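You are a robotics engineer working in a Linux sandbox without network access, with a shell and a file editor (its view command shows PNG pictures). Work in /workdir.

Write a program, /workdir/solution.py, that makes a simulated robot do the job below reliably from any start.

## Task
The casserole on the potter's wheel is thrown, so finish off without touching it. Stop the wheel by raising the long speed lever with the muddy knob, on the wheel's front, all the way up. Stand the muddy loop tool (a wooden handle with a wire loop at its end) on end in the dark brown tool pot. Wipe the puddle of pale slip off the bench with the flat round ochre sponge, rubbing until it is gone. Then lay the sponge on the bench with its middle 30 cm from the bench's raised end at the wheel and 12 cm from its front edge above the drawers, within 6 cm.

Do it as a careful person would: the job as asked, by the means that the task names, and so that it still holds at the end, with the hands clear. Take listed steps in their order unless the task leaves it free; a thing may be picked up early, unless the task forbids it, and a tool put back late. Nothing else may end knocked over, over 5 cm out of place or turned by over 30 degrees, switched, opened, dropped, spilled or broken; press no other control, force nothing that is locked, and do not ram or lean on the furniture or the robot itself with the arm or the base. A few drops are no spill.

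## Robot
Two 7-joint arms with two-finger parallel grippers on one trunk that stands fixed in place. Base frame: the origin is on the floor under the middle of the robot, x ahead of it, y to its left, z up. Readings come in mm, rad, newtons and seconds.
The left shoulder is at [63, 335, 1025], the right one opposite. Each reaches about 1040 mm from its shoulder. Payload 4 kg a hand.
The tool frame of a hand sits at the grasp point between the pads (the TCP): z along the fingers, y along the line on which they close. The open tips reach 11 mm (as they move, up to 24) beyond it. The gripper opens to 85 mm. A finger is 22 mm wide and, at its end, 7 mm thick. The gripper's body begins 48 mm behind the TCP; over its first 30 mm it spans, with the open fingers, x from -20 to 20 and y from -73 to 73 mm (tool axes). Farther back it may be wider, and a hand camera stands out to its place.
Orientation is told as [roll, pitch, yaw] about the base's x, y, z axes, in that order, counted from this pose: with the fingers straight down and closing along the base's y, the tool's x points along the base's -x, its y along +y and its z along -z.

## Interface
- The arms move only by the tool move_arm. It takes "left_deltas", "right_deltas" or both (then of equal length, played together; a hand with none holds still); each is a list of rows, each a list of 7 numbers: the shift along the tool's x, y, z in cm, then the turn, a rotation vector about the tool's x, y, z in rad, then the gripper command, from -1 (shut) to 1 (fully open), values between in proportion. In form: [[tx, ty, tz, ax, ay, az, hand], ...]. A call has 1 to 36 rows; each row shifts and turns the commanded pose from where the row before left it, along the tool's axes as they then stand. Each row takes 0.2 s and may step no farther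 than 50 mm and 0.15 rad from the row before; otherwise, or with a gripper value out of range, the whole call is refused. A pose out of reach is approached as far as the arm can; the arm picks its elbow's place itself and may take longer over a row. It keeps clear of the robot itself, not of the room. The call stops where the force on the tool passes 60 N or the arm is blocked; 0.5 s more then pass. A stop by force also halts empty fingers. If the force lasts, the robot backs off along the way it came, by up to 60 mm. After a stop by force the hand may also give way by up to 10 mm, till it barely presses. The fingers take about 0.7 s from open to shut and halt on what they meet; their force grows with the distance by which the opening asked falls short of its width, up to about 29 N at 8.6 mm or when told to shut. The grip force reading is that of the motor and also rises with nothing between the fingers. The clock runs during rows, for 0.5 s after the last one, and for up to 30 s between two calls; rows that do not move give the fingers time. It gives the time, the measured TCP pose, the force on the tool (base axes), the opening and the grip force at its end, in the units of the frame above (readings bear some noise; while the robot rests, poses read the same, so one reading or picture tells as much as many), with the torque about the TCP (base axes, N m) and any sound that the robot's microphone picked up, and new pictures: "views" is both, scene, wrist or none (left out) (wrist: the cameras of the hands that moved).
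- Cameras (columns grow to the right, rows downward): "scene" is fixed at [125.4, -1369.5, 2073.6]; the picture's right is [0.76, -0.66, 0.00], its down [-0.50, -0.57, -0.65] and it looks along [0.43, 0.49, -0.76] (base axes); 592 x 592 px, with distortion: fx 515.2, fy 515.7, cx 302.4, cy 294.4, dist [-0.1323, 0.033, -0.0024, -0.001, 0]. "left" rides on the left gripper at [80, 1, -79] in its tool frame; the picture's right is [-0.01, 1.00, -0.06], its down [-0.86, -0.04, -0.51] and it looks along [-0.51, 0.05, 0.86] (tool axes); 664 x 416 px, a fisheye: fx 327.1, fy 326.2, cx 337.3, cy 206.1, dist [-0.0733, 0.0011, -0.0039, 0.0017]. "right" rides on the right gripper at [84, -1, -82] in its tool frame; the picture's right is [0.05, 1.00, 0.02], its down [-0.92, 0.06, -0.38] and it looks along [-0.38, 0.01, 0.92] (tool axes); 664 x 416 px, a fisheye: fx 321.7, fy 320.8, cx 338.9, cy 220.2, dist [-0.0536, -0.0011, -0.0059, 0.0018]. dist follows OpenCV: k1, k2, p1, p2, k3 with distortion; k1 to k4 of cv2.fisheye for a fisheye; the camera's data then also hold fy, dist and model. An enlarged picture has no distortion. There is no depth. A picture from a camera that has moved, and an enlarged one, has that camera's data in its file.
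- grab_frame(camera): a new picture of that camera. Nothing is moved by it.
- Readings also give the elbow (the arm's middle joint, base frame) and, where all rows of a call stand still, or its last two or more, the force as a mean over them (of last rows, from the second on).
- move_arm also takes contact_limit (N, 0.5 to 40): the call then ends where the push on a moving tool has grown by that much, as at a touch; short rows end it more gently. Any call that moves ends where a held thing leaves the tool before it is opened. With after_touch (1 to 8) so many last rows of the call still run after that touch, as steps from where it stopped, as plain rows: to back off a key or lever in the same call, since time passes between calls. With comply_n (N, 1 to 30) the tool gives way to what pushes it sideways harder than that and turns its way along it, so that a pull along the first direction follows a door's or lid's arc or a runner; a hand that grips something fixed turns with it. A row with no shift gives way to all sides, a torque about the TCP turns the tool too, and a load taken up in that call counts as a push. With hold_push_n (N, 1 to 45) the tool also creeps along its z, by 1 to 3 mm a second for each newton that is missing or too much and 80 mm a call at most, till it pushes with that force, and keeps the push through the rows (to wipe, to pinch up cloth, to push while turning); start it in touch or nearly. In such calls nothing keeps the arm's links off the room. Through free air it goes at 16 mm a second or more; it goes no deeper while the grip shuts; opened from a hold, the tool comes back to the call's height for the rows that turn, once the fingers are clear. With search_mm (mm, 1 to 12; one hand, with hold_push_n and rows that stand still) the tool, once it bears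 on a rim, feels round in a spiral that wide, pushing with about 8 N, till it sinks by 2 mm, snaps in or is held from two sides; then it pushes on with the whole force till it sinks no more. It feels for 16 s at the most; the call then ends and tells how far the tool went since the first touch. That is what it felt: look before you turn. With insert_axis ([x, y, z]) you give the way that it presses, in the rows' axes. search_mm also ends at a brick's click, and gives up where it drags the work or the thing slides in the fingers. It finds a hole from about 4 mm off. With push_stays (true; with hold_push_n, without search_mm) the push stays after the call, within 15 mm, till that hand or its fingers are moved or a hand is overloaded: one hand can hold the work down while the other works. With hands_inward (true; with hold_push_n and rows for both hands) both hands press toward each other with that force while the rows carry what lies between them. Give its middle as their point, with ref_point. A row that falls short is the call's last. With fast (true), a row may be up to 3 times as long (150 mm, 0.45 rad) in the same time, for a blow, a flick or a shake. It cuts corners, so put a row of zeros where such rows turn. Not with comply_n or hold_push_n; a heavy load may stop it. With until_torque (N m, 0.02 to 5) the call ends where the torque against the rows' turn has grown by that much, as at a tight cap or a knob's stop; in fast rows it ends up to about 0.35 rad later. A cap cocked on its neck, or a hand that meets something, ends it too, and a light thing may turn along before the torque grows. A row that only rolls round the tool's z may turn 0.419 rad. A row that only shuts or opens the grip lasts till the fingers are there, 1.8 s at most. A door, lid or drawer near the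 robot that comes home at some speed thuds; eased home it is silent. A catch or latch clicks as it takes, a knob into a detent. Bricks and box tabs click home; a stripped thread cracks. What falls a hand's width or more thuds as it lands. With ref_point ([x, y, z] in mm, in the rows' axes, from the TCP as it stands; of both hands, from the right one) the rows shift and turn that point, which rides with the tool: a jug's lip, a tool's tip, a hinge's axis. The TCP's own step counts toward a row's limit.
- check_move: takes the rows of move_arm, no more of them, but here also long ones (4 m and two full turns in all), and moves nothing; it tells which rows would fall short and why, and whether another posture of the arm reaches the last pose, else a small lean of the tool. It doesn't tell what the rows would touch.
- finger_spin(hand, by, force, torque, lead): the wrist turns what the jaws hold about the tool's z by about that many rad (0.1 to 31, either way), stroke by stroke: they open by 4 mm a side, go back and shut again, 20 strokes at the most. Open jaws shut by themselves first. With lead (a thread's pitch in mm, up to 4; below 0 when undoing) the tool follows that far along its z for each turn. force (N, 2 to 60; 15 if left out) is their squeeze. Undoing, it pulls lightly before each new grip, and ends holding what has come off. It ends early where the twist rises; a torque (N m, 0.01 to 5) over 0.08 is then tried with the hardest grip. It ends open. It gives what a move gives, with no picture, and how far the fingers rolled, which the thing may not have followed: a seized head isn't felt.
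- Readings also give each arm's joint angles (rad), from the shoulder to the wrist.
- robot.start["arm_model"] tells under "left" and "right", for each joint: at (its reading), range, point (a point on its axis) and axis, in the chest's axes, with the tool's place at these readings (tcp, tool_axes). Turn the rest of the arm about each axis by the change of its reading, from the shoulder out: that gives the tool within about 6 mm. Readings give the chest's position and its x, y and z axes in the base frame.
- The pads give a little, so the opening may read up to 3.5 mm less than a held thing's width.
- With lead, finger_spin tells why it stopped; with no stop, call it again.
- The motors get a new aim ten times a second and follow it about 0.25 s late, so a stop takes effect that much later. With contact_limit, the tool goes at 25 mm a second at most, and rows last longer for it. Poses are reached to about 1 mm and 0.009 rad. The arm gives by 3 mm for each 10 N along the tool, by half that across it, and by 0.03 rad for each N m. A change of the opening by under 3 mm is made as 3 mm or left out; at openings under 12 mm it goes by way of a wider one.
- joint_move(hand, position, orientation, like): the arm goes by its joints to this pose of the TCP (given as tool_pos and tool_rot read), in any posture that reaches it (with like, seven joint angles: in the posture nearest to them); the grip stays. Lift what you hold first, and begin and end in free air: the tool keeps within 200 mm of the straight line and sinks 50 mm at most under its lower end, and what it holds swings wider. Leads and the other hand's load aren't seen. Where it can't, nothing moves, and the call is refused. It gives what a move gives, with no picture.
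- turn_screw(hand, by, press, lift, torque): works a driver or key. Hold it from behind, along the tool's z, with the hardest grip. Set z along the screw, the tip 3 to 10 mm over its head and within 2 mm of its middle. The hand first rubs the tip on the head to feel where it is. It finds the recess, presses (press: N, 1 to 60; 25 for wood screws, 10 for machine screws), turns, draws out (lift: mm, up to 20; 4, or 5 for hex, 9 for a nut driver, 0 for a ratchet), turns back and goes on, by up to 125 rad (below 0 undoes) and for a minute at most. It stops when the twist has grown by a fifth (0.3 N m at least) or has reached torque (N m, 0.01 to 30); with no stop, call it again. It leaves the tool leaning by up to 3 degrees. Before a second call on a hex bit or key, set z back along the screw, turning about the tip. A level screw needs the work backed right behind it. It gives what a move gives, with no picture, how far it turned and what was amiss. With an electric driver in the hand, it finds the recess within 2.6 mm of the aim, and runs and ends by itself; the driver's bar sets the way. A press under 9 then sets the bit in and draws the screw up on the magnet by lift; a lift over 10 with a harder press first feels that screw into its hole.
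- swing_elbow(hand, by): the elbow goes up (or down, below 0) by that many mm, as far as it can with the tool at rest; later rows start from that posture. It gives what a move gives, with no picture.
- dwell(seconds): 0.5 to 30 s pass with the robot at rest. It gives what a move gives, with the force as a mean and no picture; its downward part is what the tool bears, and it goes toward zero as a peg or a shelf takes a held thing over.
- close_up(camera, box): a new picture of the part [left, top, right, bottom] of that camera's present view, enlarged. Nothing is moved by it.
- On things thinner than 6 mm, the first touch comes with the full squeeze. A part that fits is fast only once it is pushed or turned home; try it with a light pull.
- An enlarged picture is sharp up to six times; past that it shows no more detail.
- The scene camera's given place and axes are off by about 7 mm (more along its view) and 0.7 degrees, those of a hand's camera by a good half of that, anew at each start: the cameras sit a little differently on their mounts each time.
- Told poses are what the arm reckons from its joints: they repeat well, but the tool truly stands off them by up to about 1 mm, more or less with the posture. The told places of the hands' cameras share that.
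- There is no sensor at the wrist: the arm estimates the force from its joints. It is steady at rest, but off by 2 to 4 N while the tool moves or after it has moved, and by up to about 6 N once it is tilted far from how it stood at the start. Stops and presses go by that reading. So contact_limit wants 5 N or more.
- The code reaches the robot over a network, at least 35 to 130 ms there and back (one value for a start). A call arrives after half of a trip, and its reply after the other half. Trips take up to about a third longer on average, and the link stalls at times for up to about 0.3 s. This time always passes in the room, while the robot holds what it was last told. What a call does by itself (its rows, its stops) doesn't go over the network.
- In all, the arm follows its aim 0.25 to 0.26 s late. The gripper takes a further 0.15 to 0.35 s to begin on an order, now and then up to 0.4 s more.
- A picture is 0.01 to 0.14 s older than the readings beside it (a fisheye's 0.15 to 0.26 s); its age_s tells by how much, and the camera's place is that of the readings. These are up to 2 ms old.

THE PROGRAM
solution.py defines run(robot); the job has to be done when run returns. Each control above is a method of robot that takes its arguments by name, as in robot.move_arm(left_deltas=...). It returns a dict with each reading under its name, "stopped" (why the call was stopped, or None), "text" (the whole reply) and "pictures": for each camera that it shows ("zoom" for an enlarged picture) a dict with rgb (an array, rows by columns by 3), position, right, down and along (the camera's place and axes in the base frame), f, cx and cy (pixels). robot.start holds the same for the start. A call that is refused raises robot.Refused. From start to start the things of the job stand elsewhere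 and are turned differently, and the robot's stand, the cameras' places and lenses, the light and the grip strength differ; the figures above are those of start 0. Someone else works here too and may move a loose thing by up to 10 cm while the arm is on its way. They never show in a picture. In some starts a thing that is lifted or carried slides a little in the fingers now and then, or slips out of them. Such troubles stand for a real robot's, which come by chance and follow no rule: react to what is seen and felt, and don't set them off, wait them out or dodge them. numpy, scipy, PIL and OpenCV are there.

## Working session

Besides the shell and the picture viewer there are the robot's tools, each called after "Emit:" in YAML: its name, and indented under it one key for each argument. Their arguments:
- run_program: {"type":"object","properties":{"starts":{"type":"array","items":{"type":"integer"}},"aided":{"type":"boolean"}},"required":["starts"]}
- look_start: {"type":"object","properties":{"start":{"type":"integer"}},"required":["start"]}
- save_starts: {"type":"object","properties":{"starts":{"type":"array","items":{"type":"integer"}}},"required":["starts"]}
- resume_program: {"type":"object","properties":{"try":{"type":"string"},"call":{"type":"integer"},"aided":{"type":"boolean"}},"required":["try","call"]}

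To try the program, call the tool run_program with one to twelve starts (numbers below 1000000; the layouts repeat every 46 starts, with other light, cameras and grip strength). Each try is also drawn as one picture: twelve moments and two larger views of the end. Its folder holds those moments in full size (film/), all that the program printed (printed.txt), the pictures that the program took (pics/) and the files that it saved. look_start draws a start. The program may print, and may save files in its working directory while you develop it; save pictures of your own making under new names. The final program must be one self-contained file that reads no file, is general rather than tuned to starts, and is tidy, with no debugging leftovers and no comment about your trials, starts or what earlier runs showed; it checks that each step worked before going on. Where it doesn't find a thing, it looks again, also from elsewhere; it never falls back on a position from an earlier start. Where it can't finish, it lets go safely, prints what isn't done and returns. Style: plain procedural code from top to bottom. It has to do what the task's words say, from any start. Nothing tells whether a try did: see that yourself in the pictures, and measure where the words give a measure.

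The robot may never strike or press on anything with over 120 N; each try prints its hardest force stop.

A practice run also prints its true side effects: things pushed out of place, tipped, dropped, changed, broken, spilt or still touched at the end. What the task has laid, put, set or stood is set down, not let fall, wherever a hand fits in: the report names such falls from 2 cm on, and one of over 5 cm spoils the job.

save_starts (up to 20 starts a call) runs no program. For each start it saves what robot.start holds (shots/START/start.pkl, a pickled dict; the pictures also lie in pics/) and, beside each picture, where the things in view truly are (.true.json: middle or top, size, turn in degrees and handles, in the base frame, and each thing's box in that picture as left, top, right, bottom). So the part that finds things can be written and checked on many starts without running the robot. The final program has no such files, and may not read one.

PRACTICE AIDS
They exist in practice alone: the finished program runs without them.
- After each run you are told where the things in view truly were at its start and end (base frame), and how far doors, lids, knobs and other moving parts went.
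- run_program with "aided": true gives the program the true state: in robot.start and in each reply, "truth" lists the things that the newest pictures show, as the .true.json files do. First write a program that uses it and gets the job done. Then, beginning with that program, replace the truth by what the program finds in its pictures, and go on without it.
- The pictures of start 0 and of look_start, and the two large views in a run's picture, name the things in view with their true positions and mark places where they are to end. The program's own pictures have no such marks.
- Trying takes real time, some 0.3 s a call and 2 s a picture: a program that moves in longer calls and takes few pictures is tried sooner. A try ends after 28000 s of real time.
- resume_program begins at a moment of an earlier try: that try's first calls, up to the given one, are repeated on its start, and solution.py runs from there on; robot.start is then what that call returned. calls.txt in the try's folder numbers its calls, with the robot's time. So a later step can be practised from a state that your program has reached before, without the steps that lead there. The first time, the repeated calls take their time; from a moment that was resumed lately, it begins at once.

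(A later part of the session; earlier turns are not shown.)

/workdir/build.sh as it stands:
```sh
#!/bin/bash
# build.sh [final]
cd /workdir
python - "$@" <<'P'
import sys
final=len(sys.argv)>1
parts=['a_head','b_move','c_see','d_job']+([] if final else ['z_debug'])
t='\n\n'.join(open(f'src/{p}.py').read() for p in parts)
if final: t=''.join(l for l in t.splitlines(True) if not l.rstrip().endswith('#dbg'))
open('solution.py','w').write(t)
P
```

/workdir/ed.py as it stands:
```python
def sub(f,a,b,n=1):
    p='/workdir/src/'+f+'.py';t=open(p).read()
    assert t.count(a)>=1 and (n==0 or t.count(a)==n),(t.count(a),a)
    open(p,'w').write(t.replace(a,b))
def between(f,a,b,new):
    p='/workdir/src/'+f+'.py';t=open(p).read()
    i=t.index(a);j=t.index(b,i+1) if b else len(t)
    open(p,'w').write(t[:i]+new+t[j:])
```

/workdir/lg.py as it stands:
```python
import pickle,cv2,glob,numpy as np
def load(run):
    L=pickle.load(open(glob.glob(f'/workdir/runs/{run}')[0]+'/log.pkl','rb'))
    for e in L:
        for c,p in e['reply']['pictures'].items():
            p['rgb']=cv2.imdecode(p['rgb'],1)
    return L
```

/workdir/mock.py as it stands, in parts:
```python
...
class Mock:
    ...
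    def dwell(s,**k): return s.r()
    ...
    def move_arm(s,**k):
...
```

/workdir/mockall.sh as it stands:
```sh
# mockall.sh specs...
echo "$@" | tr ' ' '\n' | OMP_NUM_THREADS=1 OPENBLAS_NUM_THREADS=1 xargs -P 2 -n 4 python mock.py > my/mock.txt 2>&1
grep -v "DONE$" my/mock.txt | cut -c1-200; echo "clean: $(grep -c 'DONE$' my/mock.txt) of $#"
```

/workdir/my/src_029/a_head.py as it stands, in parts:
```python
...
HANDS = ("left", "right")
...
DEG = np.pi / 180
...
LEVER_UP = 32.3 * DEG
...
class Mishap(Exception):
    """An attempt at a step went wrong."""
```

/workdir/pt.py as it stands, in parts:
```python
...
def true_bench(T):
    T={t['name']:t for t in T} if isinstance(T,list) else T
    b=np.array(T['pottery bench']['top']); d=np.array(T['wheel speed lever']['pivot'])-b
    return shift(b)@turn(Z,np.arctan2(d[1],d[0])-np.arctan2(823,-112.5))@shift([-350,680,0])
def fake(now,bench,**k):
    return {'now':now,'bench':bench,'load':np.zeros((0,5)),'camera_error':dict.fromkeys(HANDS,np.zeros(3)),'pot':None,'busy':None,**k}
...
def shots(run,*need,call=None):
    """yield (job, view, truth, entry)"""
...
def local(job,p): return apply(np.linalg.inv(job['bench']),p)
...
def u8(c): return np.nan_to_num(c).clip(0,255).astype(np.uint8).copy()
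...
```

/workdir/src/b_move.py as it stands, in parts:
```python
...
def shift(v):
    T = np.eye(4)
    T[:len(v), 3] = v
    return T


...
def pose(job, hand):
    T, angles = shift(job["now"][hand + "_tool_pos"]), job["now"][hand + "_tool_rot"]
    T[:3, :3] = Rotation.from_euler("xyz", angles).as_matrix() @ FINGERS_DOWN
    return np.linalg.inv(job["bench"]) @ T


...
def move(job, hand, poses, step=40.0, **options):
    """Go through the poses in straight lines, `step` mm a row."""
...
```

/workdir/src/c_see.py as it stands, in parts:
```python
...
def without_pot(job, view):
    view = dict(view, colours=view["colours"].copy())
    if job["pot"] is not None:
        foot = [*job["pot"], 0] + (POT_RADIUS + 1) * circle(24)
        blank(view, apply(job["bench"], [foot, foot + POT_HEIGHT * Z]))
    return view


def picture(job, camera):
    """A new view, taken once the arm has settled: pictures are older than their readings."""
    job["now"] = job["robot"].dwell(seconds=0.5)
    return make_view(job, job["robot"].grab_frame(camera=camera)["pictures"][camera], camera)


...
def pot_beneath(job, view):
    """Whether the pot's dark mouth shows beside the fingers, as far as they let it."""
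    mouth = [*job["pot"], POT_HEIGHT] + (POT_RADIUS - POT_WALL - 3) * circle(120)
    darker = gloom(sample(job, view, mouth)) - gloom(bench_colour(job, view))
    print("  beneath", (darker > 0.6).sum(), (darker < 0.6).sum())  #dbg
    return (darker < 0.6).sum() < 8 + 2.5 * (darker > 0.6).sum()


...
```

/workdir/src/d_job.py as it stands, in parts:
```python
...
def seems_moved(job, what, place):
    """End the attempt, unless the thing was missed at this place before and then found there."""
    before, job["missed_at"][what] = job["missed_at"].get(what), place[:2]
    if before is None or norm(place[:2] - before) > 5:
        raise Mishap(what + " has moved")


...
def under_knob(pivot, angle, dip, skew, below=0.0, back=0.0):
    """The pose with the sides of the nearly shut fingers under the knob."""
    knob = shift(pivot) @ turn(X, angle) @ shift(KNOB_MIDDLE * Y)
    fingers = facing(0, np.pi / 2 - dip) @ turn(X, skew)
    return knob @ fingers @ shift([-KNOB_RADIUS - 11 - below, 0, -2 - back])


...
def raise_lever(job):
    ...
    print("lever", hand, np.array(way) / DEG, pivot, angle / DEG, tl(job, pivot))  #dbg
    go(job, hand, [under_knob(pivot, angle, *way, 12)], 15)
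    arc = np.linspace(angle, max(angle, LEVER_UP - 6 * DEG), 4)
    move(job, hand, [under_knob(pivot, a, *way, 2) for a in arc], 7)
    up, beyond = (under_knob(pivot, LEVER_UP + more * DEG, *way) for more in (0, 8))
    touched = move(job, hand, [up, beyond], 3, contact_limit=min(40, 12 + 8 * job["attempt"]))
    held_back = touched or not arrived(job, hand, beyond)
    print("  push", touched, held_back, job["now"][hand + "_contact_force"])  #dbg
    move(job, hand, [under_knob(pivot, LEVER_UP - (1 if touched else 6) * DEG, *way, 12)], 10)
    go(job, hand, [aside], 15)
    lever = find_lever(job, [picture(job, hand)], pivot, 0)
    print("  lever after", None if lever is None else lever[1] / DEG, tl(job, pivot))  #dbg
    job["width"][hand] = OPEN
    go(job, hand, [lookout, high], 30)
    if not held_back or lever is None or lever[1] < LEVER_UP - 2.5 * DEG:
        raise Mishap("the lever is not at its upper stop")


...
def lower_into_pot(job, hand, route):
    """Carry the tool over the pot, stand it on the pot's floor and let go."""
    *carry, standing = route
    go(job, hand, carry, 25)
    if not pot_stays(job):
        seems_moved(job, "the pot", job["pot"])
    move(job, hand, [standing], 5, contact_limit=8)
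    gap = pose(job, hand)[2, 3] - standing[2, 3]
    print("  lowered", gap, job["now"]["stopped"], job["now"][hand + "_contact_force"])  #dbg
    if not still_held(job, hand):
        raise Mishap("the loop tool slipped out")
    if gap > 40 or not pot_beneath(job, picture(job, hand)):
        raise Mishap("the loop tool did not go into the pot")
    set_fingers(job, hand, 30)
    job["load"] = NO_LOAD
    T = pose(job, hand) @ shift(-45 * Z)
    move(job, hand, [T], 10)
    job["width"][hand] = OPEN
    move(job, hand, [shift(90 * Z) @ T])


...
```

```bash
cd /workdir && cat > t23.py <<'P'
from pt import *
import sys
run='031_start45'
L=load(run); B=true_bench(L[0]['reply']['truth'])
for n,e in enumerate(L[38:66],38):
    r=e['reply']; T={t['name']:t for t in r.get('truth',[])}
    job=fake(r,B)
    print(n,e['call'],e['stack'][:3],r.get('time_s'),pose(job,'right')[:3,3] if 'right_tool_pos' in r else '',r.get('right_contact_force'), local(job,T['brown tool pot']['centre']) if 'brown tool pot' in T else None)
ims=[]
for job,view,tr,e in shots(run,'stand_tool'):
    if 47<=e['n']<=62:
        ims.append(cv2.resize(u8(without_pot(job,view)['colours']) if 'pick_tool' in e['stack'] else view['rgb'],(560,380)))
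        print(e['n'])
while len(ims)%3: ims.append(0*ims[0])
cv2.imwrite('my/b.png',np.vstack([np.hstack(ims[i:i+3]) for i in range(0,len(ims),3)])[...,::-1])
P
python t23.py
```

```text
38 move_arm ['play', 'move', 'approach'] 106.5 [ 193.8 -361.3  261.8] [-2.5, -0.2, 0.4] [ 250.5 -364.3   57. ]
39 dwell ['picture', 'look_at', 'seek'] 107.5 [ 193.2 -361.6  262.3] [-2.0, 0.4, 0.3] [ 250.5 -364.3   57. ]
40 grab_frame ['picture', 'look_at', 'seek'] None  None [ 250.5 -364.3   57. ]
41 close_up ['close_up', 'pot_stays', 'stand_tool'] None  None [ 250.5 -364.3   57. ]
42 move_arm ['play', 'move', 'approach'] 110.6 [  91.7 -316.4  198.8] [-0.3, 1.2, -0.2] [ 250.5 -364.3   57. ]
43 dwell ['picture', 'look_at', 'seek'] 111.7 [  91.4 -316.1  198.3] [-0.9, 2.4, 0.5] [ 250.5 -364.3   57. ]
44 grab_frame ['picture', 'look_at', 'seek'] None  None [ 250.5 -364.3   57. ]
45 close_up ['close_up', 'find_tool', 'seek'] None  None [ 250.5 -364.3   57. ]
46 move_arm ['play', 'move', 'approach'] 114.2 [  93.  -365.1  198.1] [-1.2, 2.7, 1.1] [ 250.5 -364.3   57. ]
47 dwell ['picture', 'look_at', 'seek'] 115.3 [  92.9 -364.6  198.4] [-1.2, 2.9, 1.1] [ 250.5 -364.3   57. ]
48 grab_frame ['picture', 'look_at', 'seek'] None  None [ 250.5 -364.3   57. ]
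49 close_up ['close_up', 'find_tool', 'seek'] None  None [ 250.5 -364.3   57. ]
50 close_up ['close_up', 'pot_stays', 'stand_tool'] None  None [ 250.5 -364.3   57. ]
51 move_arm ['play', 'move', 'approach'] 120.5 [ 161.5 -347.   155.2] [-1.7, -0.1, 1.5] [ 228.8 -419.7   57. ]
52 move_arm ['play', 'move', 'go'] 124.1 [ 162.3 -346.6   80. ] [0.1, 1.0, 2.6] [ 227.2 -423.8   57. ]
53 dwell ['picture', 'pick_tool', 'stand_tool'] 125.2 [ 162.5 -346.7   80.3] [0.0, 1.0, 2.6] [ 227.2 -423.8   57. ]
54 grab_frame ['picture', 'pick_tool', 'stand_tool'] None  None [ 227.2 -423.8   57. ]
55 move_arm ['play', 'move', 'back_off'] 127.3 [ 157.8 -350.4  200. ] [-1.8, 0.8, -0.4] [ 227.2 -423.8   57. ]
56 move_arm ['play', 'set_fingers', 'back_off'] 128.9 [ 158.  -350.7  199.7] [-1.7, 1.2, -0.4] [ 227.2 -423.8   57. ]
57 move_arm ['play', 'move', 'approach'] 132.3 [ 193.2 -360.9  263.5] [-1.3, 0.0, -0.8] [ 227.2 -423.8   57. ]
58 dwell ['picture', 'look_at', 'seek'] 133.4 [ 192.7 -360.9  262.9] [-1.4, 0.0, -0.2] [ 227.2 -423.8   57. ]
59 grab_frame ['picture', 'look_at', 'seek'] None  None [ 227.2 -423.8   57. ]
60 move_arm ['play', 'move', 'approach'] 135.3 [ 171.5 -420.2  263.2] [-2.3, 1.1, 0.4] [ 227.2 -423.8   57. ]
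61 dwell ['picture', 'look_at', 'seek'] 136.4 [ 171.8 -419.8  263.2] [-1.9, 1.3, 0.5] [ 227.2 -423.8   57. ]
62 grab_frame ['picture', 'look_at', 'seek'] None  None [ 227.2 -423.8   57. ]
63 close_up ['close_up', 'pot_stays', 'stand_tool'] None  None [ 227.2 -423.8   57. ]
64 move_arm ['play', 'move', 'approach'] 139.5 [  91.1 -316.1  198. ] [-0.5, 0.1, 1.9] [ 227.2 -423.8   57. ]
65 dwell ['picture', 'look_at', 'seek'] 140.6 [  91.4 -316.4  198.3] [-0.1, 0.0, 1.2] [ 227.2 -423.8   57. ]
48
49
50
54
59
62
```

View /workdir/my/b.png

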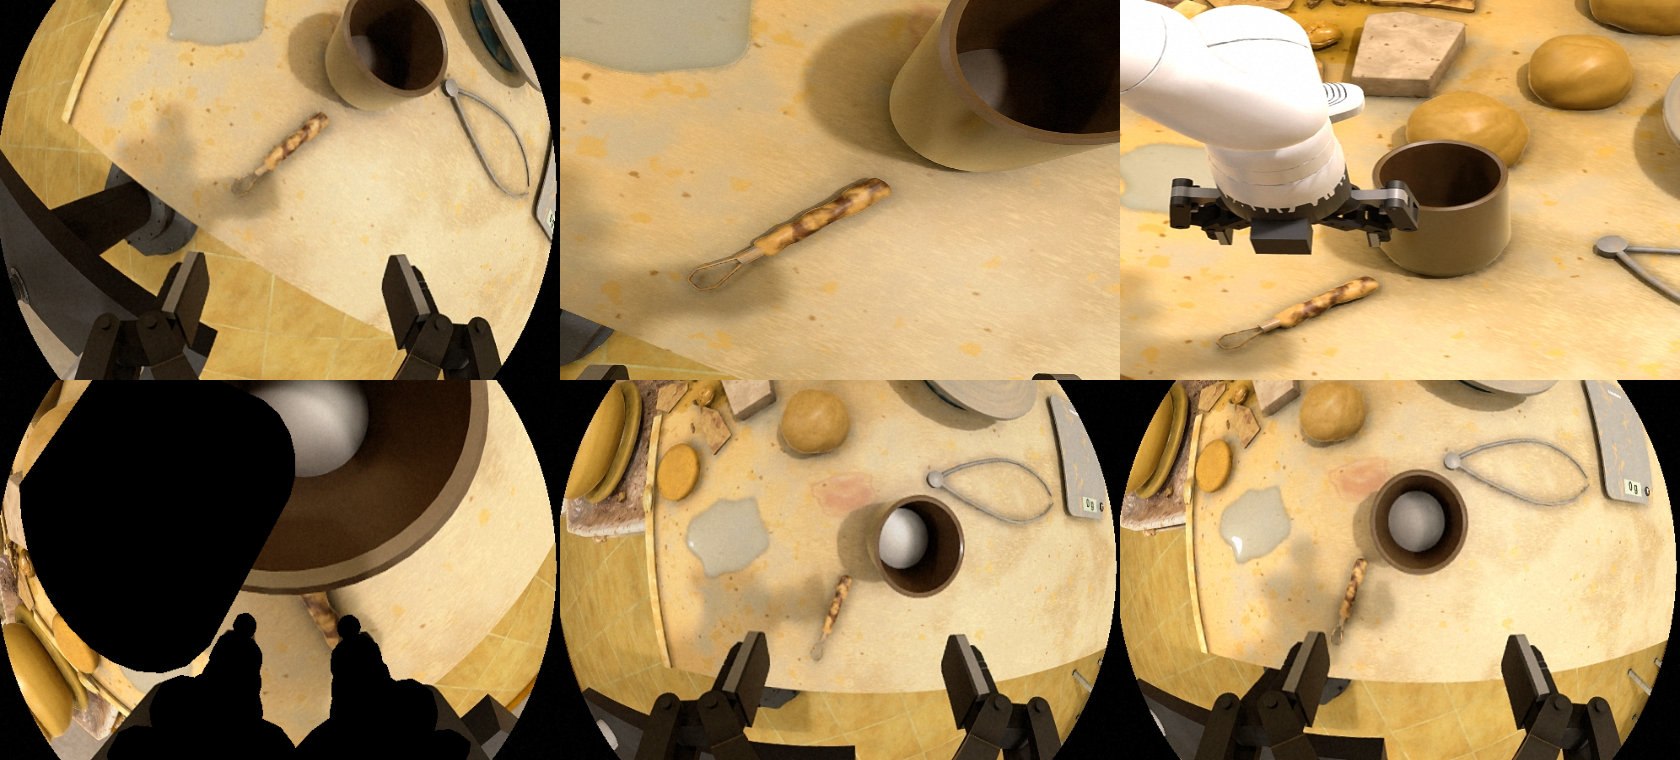

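```bash
cd /workdir && grep -h "^far lever\|^lever\|lever after" runs/031_start{39,45,85}/out.txt; grep -h "push" runs/031_start{39,45,85}/out.txt | sed 's/.*\[/[/' ; grep -h "lever after" runs/02[3-8]*/out.txt runs/031*/out.txt| awk '{printf "%.1f\n",$3}' | sort -n | tr '\n' ' '; cat > t24.py <<'P'
from pt import *
import sys
for run in sys.argv[1:]:
  L=load(run); B=true_bench(L[0]['reply']['truth'])
  for n,e in enumerate(L):
    if 'raise_lever' not in e['stack'] or e['call']!='move_arm': continue
    r=e['reply']; T={t['name']:t for t in r.get('truth',[])}
    job=fake(r,B); h=[h for h in HANDS if h+'_deltas' in e['kw']][0]
    print(n,r.get('time_s'),pose(job,h)[:3,3],B[:3,:3].T@r[h+'_contact_force'],T.get('wheel speed lever',{}).get('now'),r['stopped'])
P
python t24.py 031_start39
```

```text
far lever [ 247.5  130.5 -169.3] 14.051777777777776 ERR [-1.9 -6.7  5.7] now 20.0
lever right [35.  0.] [ 254.2  138.  -180.4] 14.37222222222222 ERR [ 4.8  0.8 -5.4] now 20.0
  lever after 33.841111111111104 ERR [ 4.8  0.8 -5.4] now 0.0
far lever [ 229.8  137.8 -170.7] 11.029555555555554 ERR [ -7.2 -10.1  18.3] now 20.0
lever left [45. 10.] [ 236.9  147.  -182.1] 10.08688888888889 ERR [-0.1 -0.9  6.9] now 20.0
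  lever after 29.822444444444443 ERR [-0.1 -0.9  6.9] now 0.0
far lever [ 233.5  134.3 -172.2] 11.38511111111111 ERR [-6.8 -5.7  5.8] now 20.0
lever right [25. 10.] [ 240.3  139.9 -178. ] 12.096222222222222 ERR [ 0.  -0.1 -0. ] now 20.0
  lever after 32.00955555555555 ERR [ 0.  -0.1 -0. ] now 0.0
[-1.6, 2.8, -2.7]
[-1.9, -0.2, -4.8]
[-0.1, 1.4, -3.7]
29.3 29.8 30.6 30.7 30.8 31.0 31.1 31.2 31.2 31.3 31.3 31.4 31.4 31.5 31.5 31.5 31.6 31.6 31.6 31.6 31.7 31.7 31.7 31.7 31.7 31.7 31.7 31.8 31.8 31.9 31.9 31.9 31.9 31.9 31.9 31.9 32.0 32.0 32.0 32.0 32.1 32.2 32.2 32.2 32.3 32.4 32.4 32.4 32.5 32.5 32.5 32.6 32.6 32.6 32.7 32.7 32.7 32.8 33.6 33.8 8 36.6 [127.4 301.3  66. ] [-1.4 -0.6  0.2] 20.0 None
11 40.1 [ 150.7  317.5 -124.1] [-1.8  1.  -1.2] 20.0 None
14 44.0 [ 211.6  334.6 -171.4] [-2.2 -0.4 -0.3] 20.0 None
15 46.2 [ 214.8  325.8 -125.2] [-4.4  1.8 -6.6] 9.8 None
16 49.9 [214.  313.  -94.1] [-3.1  0.7 -2.7] -0.0 stopped in row 16 (right hand): the force on the tool changed by as much as was asked; the commanded pose now lies on the row's line, as far along as the tool got
17 51.1 [ 212.5  322.1 -116.1] [-0.7  1.3 -0.8] 0.0 None
18 52.9 [152.1 291.8 -69.9] [-2.   0.9 -1.1] 0.0 None
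21 56.4 [126.6 299.2 162.6] [-0.9  0.7 -2.7] 0.0 None
```

```bash
cd /workdir && cat > solution.py <<'P'
def run(robot):
    r = robot.start
    for _ in range(3):
        print(r.get("time_s"), r.get("right_tool_pos"), r.get("right_contact_force"), r.get("stopped"),
              [t.get("now") for t in r.get("truth", []) if "speed lever" in t["name"]])
        robot.grab_frame(camera="right")
        r = robot.dwell(seconds=1.0)
P
```

```text
(no output)
```

Emit:
resume_program:
  try: "029_start39"
  call: 16
  aided: true

```text
start 39: the program ran to its end; ended at 49 s after 6 calls; force stops 0; side effects: wheel lever is still touched; picture: runs/032_start39/film.png
truly, at the start (base frame, mm): wheel speed lever middle [756.0, -481.0, 549.0], turned to 20.0 degrees (shut 0.0, open 30.0); muddy loop tool middle [285.0, -659.0, 729.0], turned 152.0 degrees; brown tool pot middle [293.0, -858.0, 779.0], turned -146.0 degrees; muddy round sponge middle [606.0, -713.0, 733.0]; pottery bench top [177.0, -1131.0, 722.0], turned -138.0 degrees
truly, at the end (base frame, mm): wheel speed lever middle [752.0, -485.0, 563.0], turned to -0.0 degrees (shut 0.0, open 30.0); muddy loop tool middle [285.0, -659.0, 729.0], turned 152.0 degrees; brown tool pot middle [293.0, -858.0, 779.0], turned -146.0 degrees; muddy round sponge middle [606.0, -713.0, 733.0]; pottery bench top [177.0, -1131.0, 722.0], turned -138.0 degrees; dry clay crumb middle [817.0, -516.0, 644.0], turned -138.0 degrees; dry clay crumb middle [794.0, -536.0, 649.0], turned -118.0 degrees; wheel head middle [947.0, -595.0, 677.0], turned to 38142.2 degrees (shut 0.0, open 360.0); muddy throwing bat middle [947.0, -595.0, 689.0], turned -156.0 degrees; wheel power switch middle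 [671.0, -574.0, 502.0], turned to 24.0 degrees (shut 0.0, open 24.0); wet clay casserole middle [947.0, -595.0, 770.0]; dry clay crumb middle [806.0, -664.0, 644.0], turned -88.0 degrees; wet clay dab middle [635.0, -641.0, 734.0]; wheel reverse switch middle [620.0, -621.0, 501.0], turned to -0.0 degrees (shut 0.0, open 24.0); square wooden rib middle [736.0, -788.0, 724.0], turned -138.0 degrees
truly, parts that move: wheel speed lever turns from 0 (shut) to 30 (open) degrees: 20 at the start, -0 to 20 on the way, -0 at the end; wheel head turns from 0 (shut) to 360 (open) degrees: 29829.8 at the start, 29829.8 to 38142.2 on the way, 38142.2 at the end; wheel power switch turns from 0 (shut) to 24 (open) degrees: 24 at the start, 24 to 24 on the way, 24 at the end; wheel reverse switch turns from 0 (shut) to 24 (open) degrees: -0 at the start, -0 to -0 on the way, -0 at the end
44.0 [807.7, -363.9, 639.1] [-0.2, 11.1, -11.7] None [-0.0]
45.7 [807.7, -363.9, 639.1] [-0.5, 11.1, -11.7] None [-0.0]
47.4 [807.7, -363.9, 639.1] [-0.6, 11.0, -11.6] None [-0.0]
```

Emit:
resume_program:
  try: "029_start39"
  call: 18
  aided: true

```text
start 39: the program ran to its end; ended at 53 s after 6 calls; force stops 0; side effects: none; picture: runs/033_start39/film.png
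truly, at the start (base frame, mm): wheel speed lever middle [756.0, -481.0, 549.0], turned to 20.0 degrees (shut 0.0, open 30.0); muddy loop tool middle [285.0, -659.0, 729.0], turned 152.0 degrees; brown tool pot middle [293.0, -858.0, 779.0], turned -146.0 degrees; muddy round sponge middle [606.0, -713.0, 733.0]; pottery bench top [177.0, -1131.0, 722.0], turned -138.0 degrees
truly, at the end (base frame, mm): wheel speed lever middle [752.0, -485.0, 562.0], turned to 1.0 degrees (shut 0.0, open 30.0); muddy loop tool middle [285.0, -659.0, 729.0], turned 152.0 degrees; brown tool pot middle [293.0, -858.0, 779.0], turned -146.0 degrees; muddy round sponge middle [606.0, -713.0, 733.0]; pottery bench top [177.0, -1131.0, 722.0], turned -138.0 degrees; dry clay crumb middle [817.0, -516.0, 644.0], turned -138.0 degrees; dry clay crumb middle [794.0, -536.0, 649.0], turned -118.0 degrees; dry clay crumb middle [787.0, -602.0, 643.0], turned -173.0 degrees; wheel power switch middle [671.0, -574.0, 502.0], turned to 24.0 degrees (shut 0.0, open 24.0); wheel head middle [947.0, -595.0, 677.0], turned to 38142.2 degrees (shut 0.0, open 360.0); muddy throwing bat middle [947.0, -595.0, 689.0], turned -156.0 degrees; wet clay casserole middle [947.0, -595.0, 770.0]; wet clay dab middle [635.0, -641.0, 734.0]; wheel reverse switch middle [620.0, -621.0, 501.0], turned to -0.0 degrees (shut 0.0, open 24.0); square wooden rib middle [736.0, -788.0, 724.0], turned -138.0 degrees
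truly, parts that move: wheel speed lever turns from 0 (shut) to 30 (open) degrees: 20 at the start, -0 to 20 on the way, 1 at the end; wheel head turns from 0 (shut) to 360 (open) degrees: 38142.2 at the start, 38142.2 to 38142.2 on the way, 38142.2 at the end; wheel power switch turns from 0 (shut) to 24 (open) degrees: 24 at the start, 24 to 24 on the way, 24 at the end; wheel reverse switch turns from 0 (shut) to 24 (open) degrees: -0 at the start, -0 to -0 on the way, -0 at the end
47.6 [765.1, -349.8, 664.0] [0.2, 0.9, -1.9] None [1.0]
49.2 [765.3, -349.9, 663.4] [0.0, 0.4, -1.8] None [1.0]
50.9 [765.3, -349.9, 663.5] [0.0, 0.3, -1.8] None [1.0]
```

```bash
cd /workdir && cat > solution.py <<'P'
def run(robot):
    r = robot.move_arm(right_deltas=[[-0.85, 0, 0, 0, 0, 0, 2 * 14 / 85 - 1]] * 4)
    for _ in range(2):
        print(r.get("time_s"), r.get("right_tool_pos"), r.get("right_contact_force"), r.get("stopped"),
              [t.get("now") for t in r.get("truth", []) if "speed lever" in t["name"]])
        robot.grab_frame(camera="right")
        r = robot.dwell(seconds=1.0)
P
python - <<'P'
from ed import *
sub('d_job','''    move(job, hand, [under_knob(pivot, LEVER_UP - (1 if touched else 6) * DEG, *way, 12)], 10)
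''','''    move(job, hand, [pose(job, hand) @ shift(-34 * X)], 10)     # straight off, not to drag it
''')
sub('d_job','''lever[1] < LEVER_UP - 2.5 * DEG:''','''lever[1] < LEVER_UP - (3.5 + job["attempt"]) * DEG:''')
P
```

```text
(no output)
```

Emit:
resume_program:
  try: "029_start39"
  call: 16
  aided: true

```text
start 39: the program ran to its end; ended at 49 s after 5 calls; force stops 0; side effects: none; picture: runs/034_start39/film.png
truly, at the start (base frame, mm): wheel speed lever middle [756.0, -481.0, 549.0], turned to 20.0 degrees (shut 0.0, open 30.0); muddy loop tool middle [285.0, -659.0, 729.0], turned 152.0 degrees; brown tool pot middle [293.0, -858.0, 779.0], turned -146.0 degrees; muddy round sponge middle [606.0, -713.0, 733.0]; pottery bench top [177.0, -1131.0, 722.0], turned -138.0 degrees
truly, at the end (base frame, mm): wheel speed lever middle [752.0, -485.0, 563.0], turned to -0.0 degrees (shut 0.0, open 30.0); muddy loop tool middle [285.0, -659.0, 729.0], turned 152.0 degrees; brown tool pot middle [293.0, -858.0, 779.0], turned -146.0 degrees; muddy round sponge middle [606.0, -713.0, 733.0]; pottery bench top [177.0, -1131.0, 722.0], turned -138.0 degrees; wheel head middle [947.0, -595.0, 677.0], turned to 38142.2 degrees (shut 0.0, open 360.0); muddy throwing bat middle [947.0, -595.0, 689.0], turned -156.0 degrees; wheel power switch middle [671.0, -574.0, 502.0], turned to 24.0 degrees (shut 0.0, open 24.0); wet clay casserole middle [947.0, -595.0, 770.0]; wheel reverse switch middle [620.0, -621.0, 501.0], turned to -0.0 degrees (shut 0.0, open 24.0); wet clay dab middle [635.0, -641.0, 734.0]
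truly, parts that move: wheel speed lever turns from 0 (shut) to 30 (open) degrees: 20 at the start, -0 to 20 on the way, -0 at the end; wheel head turns from 0 (shut) to 360 (open) degrees: 38142.2 at the start, 38142.2 to 38142.2 on the way, 38142.2 at the end; wheel power switch turns from 0 (shut) to 24 (open) degrees: 24 at the start, 24 to 24 on the way, 24 at the end; wheel reverse switch turns from 0 (shut) to 24 (open) degrees: -0 at the start, -0 to -0 on the way, -0 at the end
45.4 [802.5, -347.6, 630.5] [0.5, -0.1, -0.6] None [-0.0]
47.1 [802.6, -347.8, 630.6] [0.6, -0.1, -0.4] None [-0.0]
```

```bash
cd /workdir && python - <<'P'
from ed import *
sub('d_job','''    if gap > 40 or not pot_beneath(job, picture(job, hand)):
        raise Mishap("the loop tool did not go into the pot")
''','''    if gap > 40:
        raise Mishap("the loop tool did not go into the pot")
    if not pot_beneath(job, picture(job, hand)):
        seems_moved(job, "the pot", job["pot"])
''')
P
./build.sh; grep -h "ochre in pot" runs/02[5-8]*/out.txt runs/031*/out.txt | awk '{print $NF}' | sort -n | tr '\n' ' '; echo; grep -h "beneath" runs/02[5-8]*/out.txt runs/031*/out.txt | awk '{printf "%.2f\n", $3/(8+2.5*$2)}' | sort -n | tail -8| tr '\n' ' '; (bash mockall.sh $(cat my/uniq.txt) > my/mockall_out.txt 2>&1 &) 
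```

```text
0 0 0 0 0 0 0 0 54 56 56 59 59 61 63 63 65 65 65 66 66 71 71 73 74 74 75 75 75 76 77 77 77 78 78 78 78 79 80 81 81 82 83 84 84 84 84 84 85 87 90 90 90 91 92 94 94 96 97 97 97 107 110 112 116 160 
0.04 0.04 0.05 0.05 0.05 0.05 0.13 0.14 
```

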